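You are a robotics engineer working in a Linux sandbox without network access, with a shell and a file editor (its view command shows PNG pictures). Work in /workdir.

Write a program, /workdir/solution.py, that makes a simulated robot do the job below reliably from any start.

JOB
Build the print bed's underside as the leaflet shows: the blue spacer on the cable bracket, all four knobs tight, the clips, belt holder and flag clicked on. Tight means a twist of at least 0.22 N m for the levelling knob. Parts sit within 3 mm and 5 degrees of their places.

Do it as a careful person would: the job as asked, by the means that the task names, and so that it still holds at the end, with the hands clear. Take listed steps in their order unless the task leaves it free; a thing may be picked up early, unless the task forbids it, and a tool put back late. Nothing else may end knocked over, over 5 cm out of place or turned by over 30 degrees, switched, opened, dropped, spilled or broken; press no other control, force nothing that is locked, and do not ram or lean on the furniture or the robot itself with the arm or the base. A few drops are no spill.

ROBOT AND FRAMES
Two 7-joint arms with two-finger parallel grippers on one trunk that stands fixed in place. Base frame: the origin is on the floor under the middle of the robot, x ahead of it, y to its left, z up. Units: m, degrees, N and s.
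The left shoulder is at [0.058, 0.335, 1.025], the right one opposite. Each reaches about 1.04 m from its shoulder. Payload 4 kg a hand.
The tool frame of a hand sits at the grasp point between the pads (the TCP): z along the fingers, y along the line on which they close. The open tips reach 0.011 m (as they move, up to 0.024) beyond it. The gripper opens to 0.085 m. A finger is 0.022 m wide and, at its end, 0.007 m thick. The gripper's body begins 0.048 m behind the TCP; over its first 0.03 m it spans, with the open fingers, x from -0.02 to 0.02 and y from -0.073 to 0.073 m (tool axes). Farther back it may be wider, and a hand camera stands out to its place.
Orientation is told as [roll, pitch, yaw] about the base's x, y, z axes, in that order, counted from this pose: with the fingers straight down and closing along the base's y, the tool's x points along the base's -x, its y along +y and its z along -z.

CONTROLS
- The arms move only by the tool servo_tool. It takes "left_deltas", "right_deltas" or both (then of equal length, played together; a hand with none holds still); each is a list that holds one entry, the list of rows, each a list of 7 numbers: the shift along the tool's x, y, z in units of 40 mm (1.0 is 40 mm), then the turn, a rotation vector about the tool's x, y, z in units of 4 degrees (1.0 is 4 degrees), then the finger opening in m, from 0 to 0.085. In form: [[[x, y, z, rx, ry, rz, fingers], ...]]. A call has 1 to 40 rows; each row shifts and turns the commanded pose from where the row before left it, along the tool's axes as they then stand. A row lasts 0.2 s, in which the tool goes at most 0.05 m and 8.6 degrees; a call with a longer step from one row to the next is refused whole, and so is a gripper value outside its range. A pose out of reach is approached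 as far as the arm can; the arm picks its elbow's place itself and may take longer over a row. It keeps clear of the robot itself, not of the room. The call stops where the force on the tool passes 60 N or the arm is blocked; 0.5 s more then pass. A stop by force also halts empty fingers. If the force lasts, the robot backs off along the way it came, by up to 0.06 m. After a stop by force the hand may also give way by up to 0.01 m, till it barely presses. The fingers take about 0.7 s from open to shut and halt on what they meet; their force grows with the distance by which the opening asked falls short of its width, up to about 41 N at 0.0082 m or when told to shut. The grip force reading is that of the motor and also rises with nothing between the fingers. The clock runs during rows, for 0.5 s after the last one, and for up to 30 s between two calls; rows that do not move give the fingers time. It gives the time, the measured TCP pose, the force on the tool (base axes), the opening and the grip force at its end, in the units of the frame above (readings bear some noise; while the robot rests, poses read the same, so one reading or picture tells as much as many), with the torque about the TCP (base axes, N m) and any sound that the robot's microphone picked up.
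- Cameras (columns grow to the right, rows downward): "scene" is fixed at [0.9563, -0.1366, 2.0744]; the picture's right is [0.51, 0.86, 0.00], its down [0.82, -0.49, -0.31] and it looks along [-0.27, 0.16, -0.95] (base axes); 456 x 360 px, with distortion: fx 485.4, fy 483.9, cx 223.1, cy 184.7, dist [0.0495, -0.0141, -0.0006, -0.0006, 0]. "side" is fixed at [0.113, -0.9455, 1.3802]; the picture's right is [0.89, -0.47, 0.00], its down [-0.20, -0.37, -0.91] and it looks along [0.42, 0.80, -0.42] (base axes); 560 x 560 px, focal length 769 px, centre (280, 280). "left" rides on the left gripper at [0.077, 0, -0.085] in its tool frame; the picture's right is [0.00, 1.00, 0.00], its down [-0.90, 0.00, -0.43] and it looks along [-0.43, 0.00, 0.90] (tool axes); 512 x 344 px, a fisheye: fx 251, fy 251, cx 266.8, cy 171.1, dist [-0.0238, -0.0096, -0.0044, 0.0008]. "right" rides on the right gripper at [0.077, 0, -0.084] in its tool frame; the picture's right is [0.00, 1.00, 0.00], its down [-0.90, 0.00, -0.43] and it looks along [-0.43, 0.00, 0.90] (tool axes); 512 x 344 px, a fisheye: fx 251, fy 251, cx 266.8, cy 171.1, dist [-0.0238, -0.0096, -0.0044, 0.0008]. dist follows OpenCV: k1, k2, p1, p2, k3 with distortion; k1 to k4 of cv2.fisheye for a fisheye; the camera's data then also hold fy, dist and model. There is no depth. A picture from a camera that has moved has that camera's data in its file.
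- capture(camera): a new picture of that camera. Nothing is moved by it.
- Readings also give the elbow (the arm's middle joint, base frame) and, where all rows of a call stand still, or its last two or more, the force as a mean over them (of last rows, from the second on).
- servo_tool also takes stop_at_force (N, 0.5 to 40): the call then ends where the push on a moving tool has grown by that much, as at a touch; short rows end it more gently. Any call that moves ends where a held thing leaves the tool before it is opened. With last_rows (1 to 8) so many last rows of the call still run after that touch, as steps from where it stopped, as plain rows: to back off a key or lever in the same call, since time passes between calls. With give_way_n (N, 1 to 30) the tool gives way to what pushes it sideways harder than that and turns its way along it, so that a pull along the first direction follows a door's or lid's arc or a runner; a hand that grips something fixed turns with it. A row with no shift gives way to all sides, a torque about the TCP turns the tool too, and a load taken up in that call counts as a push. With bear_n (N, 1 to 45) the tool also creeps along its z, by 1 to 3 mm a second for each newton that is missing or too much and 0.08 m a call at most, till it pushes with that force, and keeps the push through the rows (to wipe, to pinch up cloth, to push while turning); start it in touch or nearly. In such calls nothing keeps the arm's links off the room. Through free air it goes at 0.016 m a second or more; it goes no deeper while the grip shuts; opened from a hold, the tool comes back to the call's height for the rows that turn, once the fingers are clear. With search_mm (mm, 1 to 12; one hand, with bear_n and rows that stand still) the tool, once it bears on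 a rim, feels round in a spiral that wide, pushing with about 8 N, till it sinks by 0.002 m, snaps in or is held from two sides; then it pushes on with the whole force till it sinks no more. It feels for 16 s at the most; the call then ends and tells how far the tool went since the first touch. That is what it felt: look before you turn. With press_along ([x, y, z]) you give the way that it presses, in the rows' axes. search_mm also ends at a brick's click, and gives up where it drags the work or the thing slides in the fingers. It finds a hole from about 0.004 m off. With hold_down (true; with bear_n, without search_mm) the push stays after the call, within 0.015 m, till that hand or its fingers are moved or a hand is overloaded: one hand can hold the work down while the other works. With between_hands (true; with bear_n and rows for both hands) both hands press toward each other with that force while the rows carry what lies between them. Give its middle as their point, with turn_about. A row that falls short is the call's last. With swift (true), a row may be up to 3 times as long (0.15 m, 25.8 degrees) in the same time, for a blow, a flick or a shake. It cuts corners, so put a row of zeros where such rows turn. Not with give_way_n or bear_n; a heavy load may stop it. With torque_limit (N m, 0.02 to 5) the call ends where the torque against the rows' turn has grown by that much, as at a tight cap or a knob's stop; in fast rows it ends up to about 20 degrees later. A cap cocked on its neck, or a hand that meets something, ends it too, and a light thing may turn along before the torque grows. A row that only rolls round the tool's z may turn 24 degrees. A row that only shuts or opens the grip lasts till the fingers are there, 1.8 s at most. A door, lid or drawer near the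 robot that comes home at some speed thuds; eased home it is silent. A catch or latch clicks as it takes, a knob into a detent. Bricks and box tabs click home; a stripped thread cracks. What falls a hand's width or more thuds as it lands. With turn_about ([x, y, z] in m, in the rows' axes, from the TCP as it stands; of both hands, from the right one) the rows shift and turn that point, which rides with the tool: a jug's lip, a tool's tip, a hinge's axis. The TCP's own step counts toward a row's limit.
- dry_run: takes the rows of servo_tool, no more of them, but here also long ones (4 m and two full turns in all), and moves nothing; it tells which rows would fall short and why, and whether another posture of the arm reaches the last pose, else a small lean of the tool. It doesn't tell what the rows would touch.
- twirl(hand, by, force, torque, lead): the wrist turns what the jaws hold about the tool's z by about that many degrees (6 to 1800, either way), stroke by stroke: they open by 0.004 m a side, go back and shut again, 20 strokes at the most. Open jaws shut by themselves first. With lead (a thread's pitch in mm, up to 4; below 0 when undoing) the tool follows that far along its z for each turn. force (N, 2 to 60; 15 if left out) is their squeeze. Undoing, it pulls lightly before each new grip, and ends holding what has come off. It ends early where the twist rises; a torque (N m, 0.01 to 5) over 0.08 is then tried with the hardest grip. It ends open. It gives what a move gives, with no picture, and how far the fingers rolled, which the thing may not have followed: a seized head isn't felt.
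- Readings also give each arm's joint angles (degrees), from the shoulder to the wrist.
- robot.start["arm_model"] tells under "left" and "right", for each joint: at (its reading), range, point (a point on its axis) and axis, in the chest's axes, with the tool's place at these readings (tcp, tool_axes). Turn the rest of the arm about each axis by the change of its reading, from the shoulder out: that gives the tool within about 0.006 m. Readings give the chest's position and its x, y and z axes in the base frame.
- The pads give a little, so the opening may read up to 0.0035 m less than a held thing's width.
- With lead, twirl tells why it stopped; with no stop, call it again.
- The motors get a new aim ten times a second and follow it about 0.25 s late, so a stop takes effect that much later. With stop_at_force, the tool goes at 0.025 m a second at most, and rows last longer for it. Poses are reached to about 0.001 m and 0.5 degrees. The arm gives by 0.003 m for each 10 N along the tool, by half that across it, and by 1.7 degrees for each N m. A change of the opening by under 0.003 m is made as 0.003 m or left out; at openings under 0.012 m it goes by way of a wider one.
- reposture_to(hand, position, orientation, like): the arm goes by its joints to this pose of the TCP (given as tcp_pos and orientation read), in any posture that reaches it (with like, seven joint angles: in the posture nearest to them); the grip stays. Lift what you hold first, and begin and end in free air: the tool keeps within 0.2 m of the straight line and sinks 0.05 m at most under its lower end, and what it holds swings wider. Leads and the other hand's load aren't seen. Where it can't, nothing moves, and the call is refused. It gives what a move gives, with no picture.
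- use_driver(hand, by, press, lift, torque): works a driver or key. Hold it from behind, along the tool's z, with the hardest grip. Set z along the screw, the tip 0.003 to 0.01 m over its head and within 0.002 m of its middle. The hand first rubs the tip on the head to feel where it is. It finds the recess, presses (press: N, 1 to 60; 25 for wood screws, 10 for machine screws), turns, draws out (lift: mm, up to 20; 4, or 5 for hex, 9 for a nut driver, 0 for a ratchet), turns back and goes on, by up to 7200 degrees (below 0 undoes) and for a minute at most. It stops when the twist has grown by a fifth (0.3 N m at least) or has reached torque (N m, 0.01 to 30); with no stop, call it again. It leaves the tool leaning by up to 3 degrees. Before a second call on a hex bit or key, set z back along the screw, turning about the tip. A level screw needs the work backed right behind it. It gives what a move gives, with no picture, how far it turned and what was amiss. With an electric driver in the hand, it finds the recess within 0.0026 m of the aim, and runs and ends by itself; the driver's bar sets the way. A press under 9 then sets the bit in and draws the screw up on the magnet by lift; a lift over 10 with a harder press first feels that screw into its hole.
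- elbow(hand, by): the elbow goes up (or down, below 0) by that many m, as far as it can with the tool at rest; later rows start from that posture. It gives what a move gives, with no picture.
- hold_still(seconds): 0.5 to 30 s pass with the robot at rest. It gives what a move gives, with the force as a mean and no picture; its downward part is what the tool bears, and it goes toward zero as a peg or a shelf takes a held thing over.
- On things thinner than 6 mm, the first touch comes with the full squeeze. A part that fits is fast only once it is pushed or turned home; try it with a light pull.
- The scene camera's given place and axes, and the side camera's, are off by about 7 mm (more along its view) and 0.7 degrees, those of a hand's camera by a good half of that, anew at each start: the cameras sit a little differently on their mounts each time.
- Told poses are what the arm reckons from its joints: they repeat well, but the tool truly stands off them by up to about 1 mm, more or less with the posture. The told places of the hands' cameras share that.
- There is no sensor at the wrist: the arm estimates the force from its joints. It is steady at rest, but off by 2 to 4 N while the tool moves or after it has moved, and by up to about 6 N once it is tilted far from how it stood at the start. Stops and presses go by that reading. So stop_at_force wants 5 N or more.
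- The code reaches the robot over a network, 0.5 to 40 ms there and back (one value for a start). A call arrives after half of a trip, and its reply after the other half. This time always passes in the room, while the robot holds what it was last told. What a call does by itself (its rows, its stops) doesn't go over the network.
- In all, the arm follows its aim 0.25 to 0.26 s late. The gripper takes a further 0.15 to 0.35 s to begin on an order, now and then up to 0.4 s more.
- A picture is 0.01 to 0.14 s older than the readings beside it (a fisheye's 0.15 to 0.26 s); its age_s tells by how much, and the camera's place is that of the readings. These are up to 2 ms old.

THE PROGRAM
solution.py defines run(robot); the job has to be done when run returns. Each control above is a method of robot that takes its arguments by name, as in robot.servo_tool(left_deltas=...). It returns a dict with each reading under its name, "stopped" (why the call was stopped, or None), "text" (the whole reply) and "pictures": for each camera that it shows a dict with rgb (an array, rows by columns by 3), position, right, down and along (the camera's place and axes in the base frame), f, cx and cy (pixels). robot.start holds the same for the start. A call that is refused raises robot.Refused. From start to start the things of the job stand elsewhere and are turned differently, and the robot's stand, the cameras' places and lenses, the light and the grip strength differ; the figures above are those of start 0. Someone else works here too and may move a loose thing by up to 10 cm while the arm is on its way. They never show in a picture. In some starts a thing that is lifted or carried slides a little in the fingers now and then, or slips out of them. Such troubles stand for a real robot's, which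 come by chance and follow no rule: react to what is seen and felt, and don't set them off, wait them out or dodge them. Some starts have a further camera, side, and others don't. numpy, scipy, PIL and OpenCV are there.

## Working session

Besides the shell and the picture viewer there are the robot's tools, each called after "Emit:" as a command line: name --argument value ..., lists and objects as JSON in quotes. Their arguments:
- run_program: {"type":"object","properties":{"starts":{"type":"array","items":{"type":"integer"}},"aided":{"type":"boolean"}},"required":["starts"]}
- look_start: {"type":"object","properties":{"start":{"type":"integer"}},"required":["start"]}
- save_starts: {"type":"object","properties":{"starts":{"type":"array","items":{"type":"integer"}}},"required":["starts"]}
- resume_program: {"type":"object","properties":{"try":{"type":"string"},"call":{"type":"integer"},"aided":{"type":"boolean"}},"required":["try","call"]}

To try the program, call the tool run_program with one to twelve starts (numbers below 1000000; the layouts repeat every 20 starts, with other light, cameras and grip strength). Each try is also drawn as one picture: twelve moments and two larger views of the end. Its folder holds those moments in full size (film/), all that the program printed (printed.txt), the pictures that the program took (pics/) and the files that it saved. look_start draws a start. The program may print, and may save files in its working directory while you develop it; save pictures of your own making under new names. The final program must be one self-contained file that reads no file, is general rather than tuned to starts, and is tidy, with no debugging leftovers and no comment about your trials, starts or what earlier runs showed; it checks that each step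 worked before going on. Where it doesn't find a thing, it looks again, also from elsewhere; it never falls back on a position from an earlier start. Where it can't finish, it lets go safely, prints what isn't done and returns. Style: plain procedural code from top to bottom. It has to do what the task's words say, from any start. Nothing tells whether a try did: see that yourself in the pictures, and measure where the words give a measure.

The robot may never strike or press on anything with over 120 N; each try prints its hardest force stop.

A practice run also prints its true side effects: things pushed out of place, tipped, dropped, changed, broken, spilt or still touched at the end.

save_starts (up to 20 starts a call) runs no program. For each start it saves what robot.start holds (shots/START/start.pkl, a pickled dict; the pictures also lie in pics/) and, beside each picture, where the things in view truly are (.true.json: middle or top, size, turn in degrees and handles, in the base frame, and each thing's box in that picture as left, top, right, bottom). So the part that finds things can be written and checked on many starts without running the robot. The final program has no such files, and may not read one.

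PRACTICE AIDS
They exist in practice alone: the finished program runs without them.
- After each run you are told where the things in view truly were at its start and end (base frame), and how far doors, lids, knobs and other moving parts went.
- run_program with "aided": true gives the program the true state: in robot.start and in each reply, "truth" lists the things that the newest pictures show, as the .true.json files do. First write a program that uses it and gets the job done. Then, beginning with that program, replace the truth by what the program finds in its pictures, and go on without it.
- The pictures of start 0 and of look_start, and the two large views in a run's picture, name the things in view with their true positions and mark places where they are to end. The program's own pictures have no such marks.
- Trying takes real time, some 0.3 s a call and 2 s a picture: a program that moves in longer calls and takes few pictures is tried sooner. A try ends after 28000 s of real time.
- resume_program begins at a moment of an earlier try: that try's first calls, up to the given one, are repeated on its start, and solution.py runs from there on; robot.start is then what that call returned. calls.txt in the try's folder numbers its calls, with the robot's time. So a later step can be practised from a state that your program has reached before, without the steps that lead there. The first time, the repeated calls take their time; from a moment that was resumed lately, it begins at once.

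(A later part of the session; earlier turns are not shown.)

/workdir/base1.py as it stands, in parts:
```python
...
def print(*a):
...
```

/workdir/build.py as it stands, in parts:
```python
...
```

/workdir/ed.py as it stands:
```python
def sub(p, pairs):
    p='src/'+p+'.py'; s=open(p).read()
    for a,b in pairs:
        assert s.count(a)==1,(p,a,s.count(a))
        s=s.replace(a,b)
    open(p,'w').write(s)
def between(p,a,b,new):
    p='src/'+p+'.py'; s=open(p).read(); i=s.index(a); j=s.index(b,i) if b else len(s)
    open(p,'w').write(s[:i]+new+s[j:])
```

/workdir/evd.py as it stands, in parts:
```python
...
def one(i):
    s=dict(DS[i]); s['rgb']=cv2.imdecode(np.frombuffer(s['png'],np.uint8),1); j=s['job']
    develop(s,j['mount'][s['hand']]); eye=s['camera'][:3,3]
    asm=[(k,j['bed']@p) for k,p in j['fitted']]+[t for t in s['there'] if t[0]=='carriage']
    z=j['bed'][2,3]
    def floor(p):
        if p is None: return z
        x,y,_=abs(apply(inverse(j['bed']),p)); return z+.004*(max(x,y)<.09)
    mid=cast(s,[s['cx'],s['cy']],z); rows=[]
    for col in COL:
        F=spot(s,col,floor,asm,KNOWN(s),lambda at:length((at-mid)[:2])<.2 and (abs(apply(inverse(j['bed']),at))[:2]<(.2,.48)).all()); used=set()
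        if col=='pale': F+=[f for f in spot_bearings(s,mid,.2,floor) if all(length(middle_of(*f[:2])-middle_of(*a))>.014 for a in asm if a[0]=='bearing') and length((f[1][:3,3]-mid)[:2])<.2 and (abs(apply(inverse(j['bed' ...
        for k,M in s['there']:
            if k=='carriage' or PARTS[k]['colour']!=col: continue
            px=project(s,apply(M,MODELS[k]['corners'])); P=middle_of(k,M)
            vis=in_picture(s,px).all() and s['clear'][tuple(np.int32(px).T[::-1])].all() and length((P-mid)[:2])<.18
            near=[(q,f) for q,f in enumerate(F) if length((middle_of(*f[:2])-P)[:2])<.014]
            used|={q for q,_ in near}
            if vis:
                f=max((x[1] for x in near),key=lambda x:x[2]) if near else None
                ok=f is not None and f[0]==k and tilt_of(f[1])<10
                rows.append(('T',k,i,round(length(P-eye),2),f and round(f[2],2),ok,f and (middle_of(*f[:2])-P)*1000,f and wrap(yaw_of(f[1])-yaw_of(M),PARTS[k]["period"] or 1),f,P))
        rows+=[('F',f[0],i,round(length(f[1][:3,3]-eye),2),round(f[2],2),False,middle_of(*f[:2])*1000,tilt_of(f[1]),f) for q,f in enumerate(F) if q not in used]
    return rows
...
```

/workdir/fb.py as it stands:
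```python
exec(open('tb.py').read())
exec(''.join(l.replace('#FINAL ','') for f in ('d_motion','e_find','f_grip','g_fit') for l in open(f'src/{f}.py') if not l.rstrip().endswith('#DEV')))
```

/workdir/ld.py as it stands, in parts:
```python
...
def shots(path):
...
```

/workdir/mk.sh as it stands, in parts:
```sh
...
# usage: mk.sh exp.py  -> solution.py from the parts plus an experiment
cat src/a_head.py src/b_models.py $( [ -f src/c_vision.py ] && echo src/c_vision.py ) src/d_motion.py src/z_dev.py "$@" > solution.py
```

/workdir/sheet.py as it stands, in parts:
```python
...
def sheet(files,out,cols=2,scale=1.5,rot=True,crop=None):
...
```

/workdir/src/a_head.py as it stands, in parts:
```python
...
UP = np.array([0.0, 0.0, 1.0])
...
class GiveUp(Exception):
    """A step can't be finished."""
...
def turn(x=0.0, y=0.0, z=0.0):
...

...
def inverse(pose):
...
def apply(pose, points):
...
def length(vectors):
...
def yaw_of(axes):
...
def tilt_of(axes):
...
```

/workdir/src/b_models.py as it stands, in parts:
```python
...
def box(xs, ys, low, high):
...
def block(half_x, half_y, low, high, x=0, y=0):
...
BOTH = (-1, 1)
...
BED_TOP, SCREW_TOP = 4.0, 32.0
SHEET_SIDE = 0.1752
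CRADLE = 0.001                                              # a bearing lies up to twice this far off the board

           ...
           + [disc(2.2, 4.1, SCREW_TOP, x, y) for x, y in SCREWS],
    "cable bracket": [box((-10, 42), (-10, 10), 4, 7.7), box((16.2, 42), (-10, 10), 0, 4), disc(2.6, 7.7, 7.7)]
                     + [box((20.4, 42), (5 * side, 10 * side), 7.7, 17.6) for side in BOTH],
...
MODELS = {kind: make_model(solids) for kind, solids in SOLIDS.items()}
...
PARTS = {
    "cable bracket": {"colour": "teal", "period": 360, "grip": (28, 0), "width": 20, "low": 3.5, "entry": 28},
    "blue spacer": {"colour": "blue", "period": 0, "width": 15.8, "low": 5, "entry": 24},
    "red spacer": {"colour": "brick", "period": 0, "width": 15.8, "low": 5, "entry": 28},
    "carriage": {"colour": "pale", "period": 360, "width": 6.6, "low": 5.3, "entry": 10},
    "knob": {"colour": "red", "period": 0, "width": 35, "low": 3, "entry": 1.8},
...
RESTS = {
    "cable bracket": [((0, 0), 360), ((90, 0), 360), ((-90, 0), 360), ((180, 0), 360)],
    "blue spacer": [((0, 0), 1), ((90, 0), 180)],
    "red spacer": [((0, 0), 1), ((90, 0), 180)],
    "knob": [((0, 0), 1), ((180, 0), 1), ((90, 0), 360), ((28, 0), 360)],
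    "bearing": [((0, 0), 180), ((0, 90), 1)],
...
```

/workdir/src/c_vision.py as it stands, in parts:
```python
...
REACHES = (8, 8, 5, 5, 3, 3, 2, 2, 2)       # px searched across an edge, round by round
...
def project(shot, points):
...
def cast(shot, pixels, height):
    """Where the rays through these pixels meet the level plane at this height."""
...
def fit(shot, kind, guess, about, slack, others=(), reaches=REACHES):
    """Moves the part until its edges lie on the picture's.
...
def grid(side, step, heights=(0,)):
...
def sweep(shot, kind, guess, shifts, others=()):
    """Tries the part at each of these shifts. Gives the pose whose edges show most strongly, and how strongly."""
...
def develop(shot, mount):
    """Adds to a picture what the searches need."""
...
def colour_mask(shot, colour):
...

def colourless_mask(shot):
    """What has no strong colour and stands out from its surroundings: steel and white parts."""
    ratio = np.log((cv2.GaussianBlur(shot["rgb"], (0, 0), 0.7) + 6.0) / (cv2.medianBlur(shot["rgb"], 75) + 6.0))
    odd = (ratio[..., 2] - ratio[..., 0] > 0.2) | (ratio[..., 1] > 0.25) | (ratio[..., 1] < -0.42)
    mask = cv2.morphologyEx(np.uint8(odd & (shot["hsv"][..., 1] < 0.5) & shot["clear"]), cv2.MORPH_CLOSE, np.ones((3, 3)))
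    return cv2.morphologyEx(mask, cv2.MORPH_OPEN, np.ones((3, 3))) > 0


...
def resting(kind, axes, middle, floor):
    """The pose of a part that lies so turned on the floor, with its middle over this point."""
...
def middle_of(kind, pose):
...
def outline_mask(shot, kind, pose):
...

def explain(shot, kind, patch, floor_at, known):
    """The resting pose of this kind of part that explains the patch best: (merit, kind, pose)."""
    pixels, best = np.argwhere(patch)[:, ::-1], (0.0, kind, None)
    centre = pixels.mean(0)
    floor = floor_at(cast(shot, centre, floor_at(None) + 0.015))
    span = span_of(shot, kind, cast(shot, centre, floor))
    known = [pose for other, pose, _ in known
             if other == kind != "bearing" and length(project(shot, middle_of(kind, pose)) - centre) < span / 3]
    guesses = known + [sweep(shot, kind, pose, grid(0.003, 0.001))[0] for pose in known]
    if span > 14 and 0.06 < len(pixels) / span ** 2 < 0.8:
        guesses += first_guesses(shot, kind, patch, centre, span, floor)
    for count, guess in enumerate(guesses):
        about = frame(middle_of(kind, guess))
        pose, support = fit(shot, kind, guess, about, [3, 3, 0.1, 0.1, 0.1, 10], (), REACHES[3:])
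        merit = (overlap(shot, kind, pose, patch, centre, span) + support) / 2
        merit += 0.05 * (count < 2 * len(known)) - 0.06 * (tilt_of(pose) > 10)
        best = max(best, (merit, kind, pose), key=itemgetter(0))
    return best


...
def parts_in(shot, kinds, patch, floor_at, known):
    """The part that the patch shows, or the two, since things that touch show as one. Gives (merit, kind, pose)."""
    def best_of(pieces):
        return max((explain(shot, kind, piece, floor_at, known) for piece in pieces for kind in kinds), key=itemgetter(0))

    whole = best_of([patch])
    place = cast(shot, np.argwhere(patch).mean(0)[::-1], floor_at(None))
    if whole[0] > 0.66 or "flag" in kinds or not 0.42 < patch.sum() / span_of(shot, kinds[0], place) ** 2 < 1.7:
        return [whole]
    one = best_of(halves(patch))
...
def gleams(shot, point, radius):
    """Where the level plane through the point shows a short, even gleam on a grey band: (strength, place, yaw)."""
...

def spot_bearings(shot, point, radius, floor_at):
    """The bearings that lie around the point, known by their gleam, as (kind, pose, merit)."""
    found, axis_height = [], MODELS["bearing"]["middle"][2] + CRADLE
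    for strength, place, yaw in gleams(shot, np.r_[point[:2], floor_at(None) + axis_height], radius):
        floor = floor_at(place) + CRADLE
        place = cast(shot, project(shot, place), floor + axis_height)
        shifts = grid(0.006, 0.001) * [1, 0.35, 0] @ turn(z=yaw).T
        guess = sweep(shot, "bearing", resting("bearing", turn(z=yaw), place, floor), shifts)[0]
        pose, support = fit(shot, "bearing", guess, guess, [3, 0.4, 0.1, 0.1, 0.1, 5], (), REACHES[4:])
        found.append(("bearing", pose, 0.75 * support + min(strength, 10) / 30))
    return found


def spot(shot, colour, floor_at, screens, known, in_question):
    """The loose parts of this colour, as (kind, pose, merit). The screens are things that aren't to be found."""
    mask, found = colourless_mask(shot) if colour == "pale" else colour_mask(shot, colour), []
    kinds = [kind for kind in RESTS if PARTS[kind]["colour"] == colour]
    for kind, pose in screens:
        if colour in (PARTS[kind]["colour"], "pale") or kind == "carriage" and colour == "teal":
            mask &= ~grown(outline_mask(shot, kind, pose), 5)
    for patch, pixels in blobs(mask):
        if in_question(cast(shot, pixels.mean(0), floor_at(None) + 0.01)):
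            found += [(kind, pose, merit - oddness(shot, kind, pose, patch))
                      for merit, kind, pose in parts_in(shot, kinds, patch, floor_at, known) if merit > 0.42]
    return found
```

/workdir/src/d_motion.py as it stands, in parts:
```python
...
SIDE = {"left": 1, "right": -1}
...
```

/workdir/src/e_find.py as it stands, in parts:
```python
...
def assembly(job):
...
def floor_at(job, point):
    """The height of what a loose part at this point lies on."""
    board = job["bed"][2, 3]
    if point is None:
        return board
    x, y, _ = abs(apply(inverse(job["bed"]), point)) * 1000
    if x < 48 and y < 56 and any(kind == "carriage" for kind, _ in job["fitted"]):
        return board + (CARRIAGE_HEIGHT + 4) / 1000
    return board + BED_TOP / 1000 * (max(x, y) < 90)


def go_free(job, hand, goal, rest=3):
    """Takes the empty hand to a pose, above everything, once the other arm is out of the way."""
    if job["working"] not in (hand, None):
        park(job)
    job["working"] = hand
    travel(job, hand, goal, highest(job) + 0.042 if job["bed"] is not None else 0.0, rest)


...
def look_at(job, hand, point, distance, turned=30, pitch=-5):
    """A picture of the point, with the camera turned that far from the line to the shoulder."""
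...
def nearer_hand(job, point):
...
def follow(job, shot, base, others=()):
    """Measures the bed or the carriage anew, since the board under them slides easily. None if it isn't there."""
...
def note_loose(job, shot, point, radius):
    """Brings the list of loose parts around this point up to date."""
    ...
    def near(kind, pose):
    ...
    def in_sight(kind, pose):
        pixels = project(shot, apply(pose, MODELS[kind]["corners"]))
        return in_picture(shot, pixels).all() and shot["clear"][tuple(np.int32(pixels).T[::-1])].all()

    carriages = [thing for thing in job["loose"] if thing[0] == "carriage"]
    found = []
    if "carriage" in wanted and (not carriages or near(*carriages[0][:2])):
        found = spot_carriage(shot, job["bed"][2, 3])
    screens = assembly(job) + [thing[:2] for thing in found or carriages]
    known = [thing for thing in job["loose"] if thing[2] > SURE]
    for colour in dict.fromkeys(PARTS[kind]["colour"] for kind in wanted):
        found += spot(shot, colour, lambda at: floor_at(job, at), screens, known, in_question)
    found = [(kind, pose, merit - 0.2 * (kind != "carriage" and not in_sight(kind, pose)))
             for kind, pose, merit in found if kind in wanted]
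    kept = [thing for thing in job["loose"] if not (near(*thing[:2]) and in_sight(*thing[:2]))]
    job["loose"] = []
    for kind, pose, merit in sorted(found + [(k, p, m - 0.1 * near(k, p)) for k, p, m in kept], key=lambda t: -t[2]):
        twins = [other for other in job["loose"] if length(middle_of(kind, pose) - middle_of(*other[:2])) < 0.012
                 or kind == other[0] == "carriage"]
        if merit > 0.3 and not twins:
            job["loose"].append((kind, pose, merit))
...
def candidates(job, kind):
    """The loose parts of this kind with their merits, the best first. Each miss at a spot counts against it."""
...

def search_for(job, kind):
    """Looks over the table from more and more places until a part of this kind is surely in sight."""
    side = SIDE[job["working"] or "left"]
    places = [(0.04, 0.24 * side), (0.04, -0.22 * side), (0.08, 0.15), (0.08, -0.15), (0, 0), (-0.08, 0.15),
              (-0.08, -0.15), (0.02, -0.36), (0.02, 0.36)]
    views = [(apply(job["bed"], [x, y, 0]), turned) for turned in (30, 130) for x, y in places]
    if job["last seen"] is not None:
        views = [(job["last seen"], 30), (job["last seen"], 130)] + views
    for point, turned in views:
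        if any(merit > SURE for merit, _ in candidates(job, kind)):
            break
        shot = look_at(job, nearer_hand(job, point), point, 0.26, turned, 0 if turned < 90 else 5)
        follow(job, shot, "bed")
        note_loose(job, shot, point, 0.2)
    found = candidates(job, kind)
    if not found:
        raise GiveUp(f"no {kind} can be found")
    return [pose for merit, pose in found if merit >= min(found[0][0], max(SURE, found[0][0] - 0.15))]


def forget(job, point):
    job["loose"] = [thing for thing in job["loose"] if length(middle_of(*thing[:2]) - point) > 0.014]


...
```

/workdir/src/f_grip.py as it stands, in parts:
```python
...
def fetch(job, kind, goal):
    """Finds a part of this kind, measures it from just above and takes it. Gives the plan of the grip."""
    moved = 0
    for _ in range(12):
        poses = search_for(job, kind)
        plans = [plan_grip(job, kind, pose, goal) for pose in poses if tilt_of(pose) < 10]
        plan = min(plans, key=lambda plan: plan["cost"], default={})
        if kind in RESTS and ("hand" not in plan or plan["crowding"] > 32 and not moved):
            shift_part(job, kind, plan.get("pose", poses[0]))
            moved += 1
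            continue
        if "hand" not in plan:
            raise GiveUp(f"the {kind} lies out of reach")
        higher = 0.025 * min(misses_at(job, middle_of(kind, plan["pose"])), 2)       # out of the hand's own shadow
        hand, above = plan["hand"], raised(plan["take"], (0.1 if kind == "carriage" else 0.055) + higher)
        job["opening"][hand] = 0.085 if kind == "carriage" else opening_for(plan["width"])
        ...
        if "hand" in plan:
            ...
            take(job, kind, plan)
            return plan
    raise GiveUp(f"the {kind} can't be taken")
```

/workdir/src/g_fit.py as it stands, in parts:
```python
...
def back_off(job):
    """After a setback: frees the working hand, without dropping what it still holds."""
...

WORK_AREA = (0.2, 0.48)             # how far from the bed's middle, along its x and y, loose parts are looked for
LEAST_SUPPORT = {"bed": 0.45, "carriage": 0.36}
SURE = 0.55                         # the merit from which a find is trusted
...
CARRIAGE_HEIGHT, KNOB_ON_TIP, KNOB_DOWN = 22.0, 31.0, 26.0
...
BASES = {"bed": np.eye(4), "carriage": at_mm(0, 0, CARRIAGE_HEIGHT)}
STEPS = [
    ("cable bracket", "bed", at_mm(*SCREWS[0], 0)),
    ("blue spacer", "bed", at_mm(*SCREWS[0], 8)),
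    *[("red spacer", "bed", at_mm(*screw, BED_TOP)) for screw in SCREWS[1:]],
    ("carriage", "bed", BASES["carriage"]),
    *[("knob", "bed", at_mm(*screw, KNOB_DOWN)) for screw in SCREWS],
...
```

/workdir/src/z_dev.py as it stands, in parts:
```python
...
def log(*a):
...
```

View /workdir/tmp/a.png

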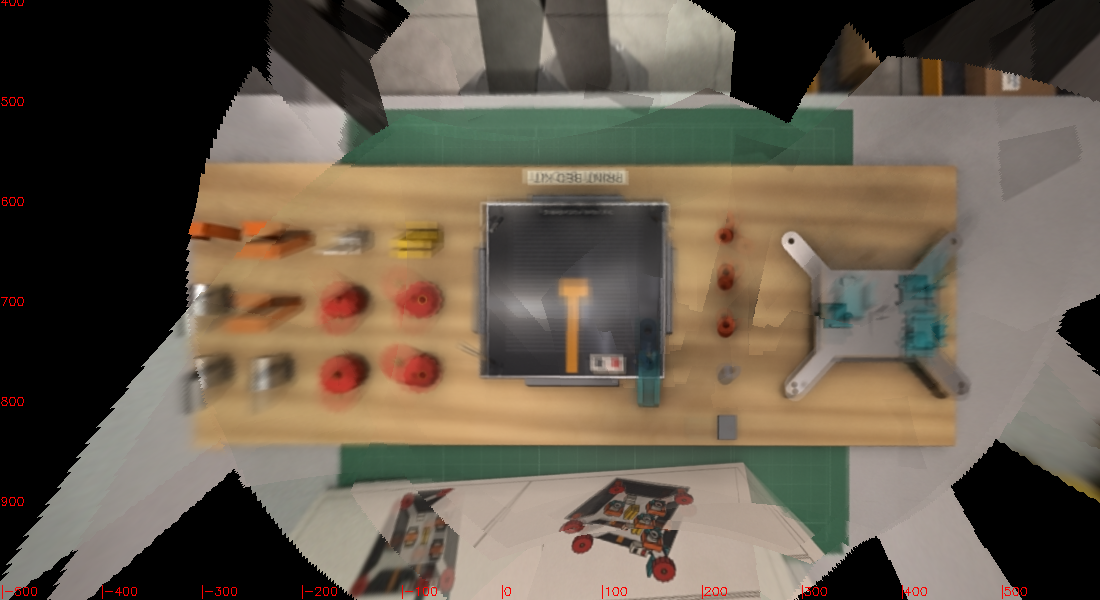

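```bash
cd /workdir && python - <<'E'
from ed import *
sub('b_models',[('''CRADLE = 0.001 ''','''BOARD = block(142, 383, -8, 0, 14)                          # the kit's board, as it lies under the bed
CRADLE = 0.001 '''),
('''    "cable bracket": [box((-10, 42)''','''    "sheet": [block(87, 87, 0, BED_TOP)],
    "rim": [block(*half, 0, BED_TOP, *middle) for side in BOTH
            for half, middle in (((5, 97), (92 * side, 0)), ((97, 5), (0, 92 * side)))],
    "cable bracket": [box((-10, 42)''')])
sub('c_vision',[('''def colourless_mask(shot):
    """What has no strong colour and stands out from its surroundings: steel and white parts."""
''','''def colourless_mask(shot, bed):
    """What has no strong colour and stands out from its surroundings: steel and white parts."""
'''),('''    mask = cv2.morphologyEx(np.uint8(odd & (shot["hsv"][..., 1] < 0.5) & shot["clear"]), cv2.MORPH_CLOSE, np.ones((3, 3)))
    return cv2.morphologyEx(mask, cv2.MORPH_OPEN, np.ones((3, 3))) > 0
''','''    sheet, value = outline_mask(shot, "sheet", bed) & shot["clear"], shot["hsv"][..., 2]
    if sheet.any():
        odd[sheet] = value[sheet] > 2 * np.percentile(value[sheet], 25)
    odd &= (shot["hsv"][..., 1] < 0.5) & shot["clear"] & (sheet | ~outline_mask(shot, "rim", bed))
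    mask = cv2.morphologyEx(np.uint8(odd), cv2.MORPH_CLOSE, np.ones((3, 3)))
    return cv2.morphologyEx(mask, cv2.MORPH_OPEN, np.ones((3, 3))) > 0
'''),
('''def spot(shot, colour, floor_at, screens, known, in_question):
    """The loose parts of this colour, as (kind, pose, merit). The screens are things that aren't to be found."""
    mask, found = colourless_mask(shot) if colour == "pale" else colour_mask(shot, colour), []
    kinds = [kind for kind in RESTS if PARTS[kind]["colour"] == colour]
    for kind, pose in screens:
        if colour in (PARTS[kind]["colour"], "pale") or kind == "carriage" and colour == "teal":
''','''def spot(shot, colour, floor_at, screens, known, in_question):
    """The loose parts of this colour, as (kind, pose, merit). The screens, the bed first, aren't to be found."""
    mask, found = colourless_mask(shot, screens[0][1]) if colour == "pale" else colour_mask(shot, colour), []
    kinds = [kind for kind in RESTS if PARTS[kind]["colour"] == colour]
    for kind, pose in screens:
        if colour == "pale" or kind in kinds or kind == "carriage" and colour == "teal":
'''),
('''def spot_bearings(shot, point, radius, floor_at):
    """The bearings that lie around the point, known by their gleam, as (kind, pose, merit)."""
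    found, axis_height = [], MODELS["bearing"]["middle"][2] + CRADLE
    for strength, place, yaw in gleams(shot, np.r_[point[:2], floor_at(None) + axis_height], radius):
''','''def spot_bearings(shot, point, radius, floor_at, known):
    """The bearings that lie around the point, known by their gleam or from before, as (kind, pose, merit)."""
    found, axis_height = [], MODELS["bearing"]["middle"][2] + CRADLE
    seeds = gleams(shot, np.r_[point[:2], floor_at(None) + axis_height], radius)
    seeds += [(1, middle_of(kind, pose), yaw_of(pose)) for kind, pose, _ in known if kind == "bearing"]
    for strength, place, yaw in seeds:
''')])
between('e_find','''    x, y, _ = abs(apply(inverse(job["bed"]), point)) * 1000''','''def go_free''','''    local = apply(inverse(job["bed"]), point)
    x, y, _ = abs(local) * 1000
    if x < 48 and y < 56 and any(kind == "carriage" for kind, _ in job["fitted"]):
        return board + (CARRIAGE_HEIGHT + 4) / 1000
    if (BOARD["normals"] @ local > BOARD["offsets"])[:4].any():
        return board + BOARD["corners"][0, 2]
    return board + BED_TOP / 1000 * (max(x, y) < 90)


''')
sub('e_find',[('''    screens = assembly(job) + [thing[:2] for thing in found or carriages]
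''','''    screens = [("bed", job["bed"])] + assembly(job) + [thing[:2] for thing in found or carriages]
'''),('''    found = [(kind, pose, merit - 0.2''','''    if "bearing" in wanted:
        seated = [middle_of(*thing) for thing in screens if thing[0] in ("bearing", "flag", "belt holder")]
        found += [thing for thing in spot_bearings(shot, point, radius, lambda at: floor_at(job, at), known)
                  if near(*thing[:2]) and all(length(middle_of(*thing[:2]) - place) > 0.014 for place in seated)]
    found = [(kind, pose, merit - 0.2''')])
between('e_find','''def search_for''','''def forget''','''def is_known(job, kind):
    return any(merit > SURE for merit, _ in candidates(job, kind))


def search_for(job, kind, turned):
    """Looks over the table from place after place until a part of this kind is surely in sight."""
    side = SIDE[job["working"] or "left"]
    places = [(0.04, 0.24 * side), (0.04, -0.22 * side), (0.08, 0.15), (0.08, -0.15), (0, 0), (-0.08, 0.15),
              (-0.08, -0.15), (0.02, -0.36), (0.02, 0.36), (0.02, -0.54), (0.02, 0.54)]
    points = [apply(job["bed"], [x, y, 0]) for x, y in places]
    if job["last seen"] is not None:
        points = sorted([job["last seen"], *points], key=lambda point: length(point - job["last seen"]))
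    for point in points:
        if is_known(job, kind):
            return
        shot = look_at(job, nearer_hand(job, point), point, 0.26, turned, 0 if turned < 90 else 5)
        follow(job, shot, "bed")
        note_loose(job, shot, point, 0.2)


''')
sub('f_grip',[('''    moved = 0
    for _ in range(12):
        poses = search_for(job, kind)
''','''    moved, angles = 0, [30, 130, 80, 180]
    for _ in range(16):
        if angles:
            search_for(job, kind, angles[0])
            angles = angles if is_known(job, kind) else angles[1:]
        found = candidates(job, kind)
        poses = [pose for merit, pose in found if merit >= min(found[0][0], max(SURE, found[0][0] - 0.15))]
        if not poses:
            continue
'''),('''    raise GiveUp(f"the {kind} can't be taken")''','''    raise GiveUp(f"no {kind} can be found and taken")''')])
sub('g_fit',[('WORK_AREA = (0.2, 0.48) ','WORK_AREA = (0.2, 0.68) ')])
s=open('/workdir/evd.py').read()
s=s.replace("asm=[(k,","asm=[('bed',j['bed'])]+[(k,").replace("spot_bearings(s,mid,.2,floor)","spot_bearings(s,mid,.2,floor,[])").replace("return z+.004*(max(x,y)<.09)","return z+.026 if x<.048 and y<.056 and len(j['fitted'])>5 else z+.004*(max(x,y)<.09)")
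open('/workdir/evd.py','w').write(s)
E
cat > o2.py <<'E'


RNG = np.random.default_rng()
FAULT = {'armed': False, 'done': set()}
CHANCE = {'cable bracket': .4, 'blue spacer': .5, 'red spacer': .35, 'carriage': .3, 'knob': .8, 'bearing': .7, 'clip': .4, 'belt holder': .6, 'flag': .6}
_carry, _rows, _step = carry, rows_through, do_step


def dev_order(job):
    STEPS[:] = STEPS[:6] + [STEPS[6 + int(RNG.integers(4))]] + STEPS[10:]


def carry(job, hand, goal, rest=3):
    n = len(job['fitted'])
    if n not in FAULT['done']:
        FAULT['done'].add(n)
        FAULT['armed'] = RNG.random() < CHANCE[job['held'][0]] and job['width']
    _carry(job, hand, goal, rest)


def rows_through(poses, start, opening):
    rows = _rows(poses, start, opening)
    if FAULT['armed'] and len(rows) > 8:
        k = int(RNG.random() ** 1.5 * (min(len(rows), 36) - 6)) + 1
        for r in rows[k:k + 3]:
            r[6] = FAULT['armed'] + 0.014
        log('  DROP at row', k, 'of', len(rows))
        rows = rows[:k + 4] + [[0, 0, 0, 0, 0, 0, 0.0]] * 3
        FAULT['armed'] = False
    return rows


def do_step(job, kind, base, place):
    try:
        _step(job, kind, base, place)
    except GiveUp as trouble:
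        log('GAVE UP', trouble); print('GAVE UP', trouble)
        if len(job['fitted']) < 6:
            raise
        back_off(job)
        job['fitted'].append((kind, BASES[base] @ place))
E
python evd.py pale 1; python build.py - - o2.py; python lint.py | grep -v "unused local"
```

```text
time/shot 0.65
bearing      near  n  29 miss   0 wrong   0 merit p5/50 0.66 0.87 <.5: 0 err p50/95 1.0 2.2 >3.5: 0 yaw>5: 0 [-0.1 -0. ] [0.9 0.8]
bearing      far   n  25 miss   1 wrong   2 merit p5/50 0.54 0.69 <.5: 0 err p50/95 1.2 2.2 >3.5: 0 yaw>5: 0 [ 0.7 -0.2] [0.9 0.7]
   false 313 [(725, -25, 20, 0.96), (675, 100, 7, 0.9399999976158142), (725, 100, 12, 0.91), (700, 50, 3, 0.8799999952316284), (700, 25, 10, 0.8299999833106995), (725, 125, 21, 0.7200000286102295), (675, 125, 10, 0.6299999952316284), (675, 25, 4, 0.6299999952316284), (675, -25, 12, 0.59)]
flag         near  n  20 miss   0 wrong   0 merit p5/50 0.67 0.84 <.5: 0 err p50/95 0.8 2.3 >3.5: 0 yaw>5: 0 [0.1 0.4] [0.7 1. ]
flag         far   n  54 miss   0 wrong   0 merit p5/50 0.76 0.85 <.5: 0 err p50/95 0.9 2.5 >3.5: 0 yaw>5: 0 [0.3 0.2] [0.9 0.7]
   false 346 [(800, 150, 8, 0.59), (775, -225, 19, 0.58), (775, -275, 31, 0.54), (775, 225, 2, 0.52), (725, -25, 3, 0.52), (725, -125, 2, 0.51), (575, 25, 10, 0.48), (825, 225, 84, 0.47), (775, -200, 23, 0.47)]
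1813 lines
unused globals ['SCREW_TOP', 'make_model', 'run']
long lines [598, 1730, 1733, 1750, 1777]
```

```bash
cd /workdir
python - <<'E'
from ed import *
sub('c_vision',[('''def explain(shot, kind, patch, floor_at, known):
    """The resting pose of this kind of part that explains the patch best: (merit, kind, pose)."""
    pixels, best = np.argwhere(patch)[:, ::-1], (0.0, kind, None)
    centre = pixels.mean(0)
    floor = floor_at(cast(shot, centre, floor_at(None) + 0.015))
''','''def floors_under(shot, pixel, floor_at):
    """The heights of what a part at this pixel may lie on."""
    return {floor_at(cast(shot, pixel, floor_at(None) + height)) for height in (0.01, 0.035)}


def explain(shot, kind, patch, floor, known):
    """The resting pose of this kind of part that explains the patch best: (merit, kind, pose)."""
    pixels, best = np.argwhere(patch)[:, ::-1], (0.0, kind, None)
    centre = pixels.mean(0)
'''),('''    def best_of(pieces):
        return max((explain(shot, kind, piece, floor_at, known) for piece in pieces for kind in kinds), key=itemgetter(0))

    whole = best_of([patch])
    place = cast(shot, np.argwhere(patch).mean(0)[::-1], floor_at(None))
''','''    def best_of(pieces):
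        options = product(kinds, pieces, floors_under(shot, centre, floor_at))
        return max((explain(shot, kind, piece, floor, known) for kind, piece, floor in options), key=itemgetter(0))

    centre = np.argwhere(patch).mean(0)[::-1]
    whole, place = best_of([patch]), cast(shot, centre, floor_at(None))
''')])
between('c_vision','''        floor = floor_at(place) + CRADLE''','''    return found


def spot(''','''        pixel, shifts = project(shot, place), grid(0.006, 0.001) * [1, 0.35, 0] @ turn(z=yaw).T
        for floor in floors_under(shot, pixel, floor_at):
            guess = resting("bearing", turn(z=yaw), cast(shot, pixel, floor + axis_height), floor + CRADLE)
            guess = sweep(shot, "bearing", guess, shifts)[0]
            pose, support = fit(shot, "bearing", guess, guess, [3, 0.4, 0.1, 0.1, 0.1, 5], (), REACHES[4:])
            found.append(("bearing", pose, 0.75 * support + min(strength, 10) / 30))
''')
E
cat > t29.py <<'E'
exec(open('fb.py').read())
def log(*a): pass
S=shots('runs/020_start15/shots.pkl')
for s in [s for s in S if s['n'] in (23,25,439,466,480,514,520)]:
    j=dict(s['job']); j['misses']=[]; develop(s,j['mount'][s['hand']]); t=time.time()
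    mid=cast(s,[s['cx'],s['cy']],.749)
    F_=note_loose(j,s,mid,.2)
    print(s['n'],round(time.time()-t,1),[(k[:4],(p[:3,3]*1000).round().astype(int).tolist(),round(yaw_of(p)),round(tilt_of(p)),round(float(m),2)) for k,p,m in F_ if m>.45])
E
python t29.py; python build.py - - o2.py
```

```text
23 1.5 [('carr', [715, 363, 762], 0, 0, 0.54), ('blue', [777, 225, 749], 0, 0, 0.62), ('red ', [636, 225, 749], 1, 0, 0.87), ('red ', [683, 225, 749], 0, 0, 0.8), ('red ', [730, 225, 749], 1, 0, 0.75)]
466 1.6 [('flag', [639, -137, 749], 0, 0, 0.82), ('flag', [784, -268, 756], -172, 90, 0.51), ('clip', [638, -202, 749], 0, 0, 0.76), ('clip', [637, -272, 749], -1, 0, 0.81), ('clip', [702, -213, 749], -2, 0, 0.81), ('belt', [640, -73, 749], 91, 0, 0.57), ('bear', [770, -276, 750], 1, 0, 0.47)]
480 0.9 [('flag', [640, -138, 749], -1, 0, 0.81), ('clip', [639, -203, 749], -1, 0, 0.87), ('clip', [703, -215, 749], 0, 0, 0.86), ('belt', [641, -74, 749], 89, 0, 0.94), ('bear', [784, -259, 750], 3, 0, 0.61)]
514 1.3 [('flag', [639, -137, 749], -2, 0, 0.75), ('clip', [702, -213, 749], -1, 0, 0.72), ('clip', [638, -202, 749], -1, 0, 0.74), ('clip', [636, -272, 749], -1, 0, 0.79), ('bear', [769, -276, 750], -1, 0, 0.74), ('bear', [783, -256, 750], 2, 0, 0.74), ('bear', [643, -134, 750], 87, 0, 0.46)]
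520 1.1 [('clip', [702, -213, 749], -2, 0, 0.63), ('bear', [784, -257, 750], 0, 0, 0.59)]
1818 lines
```

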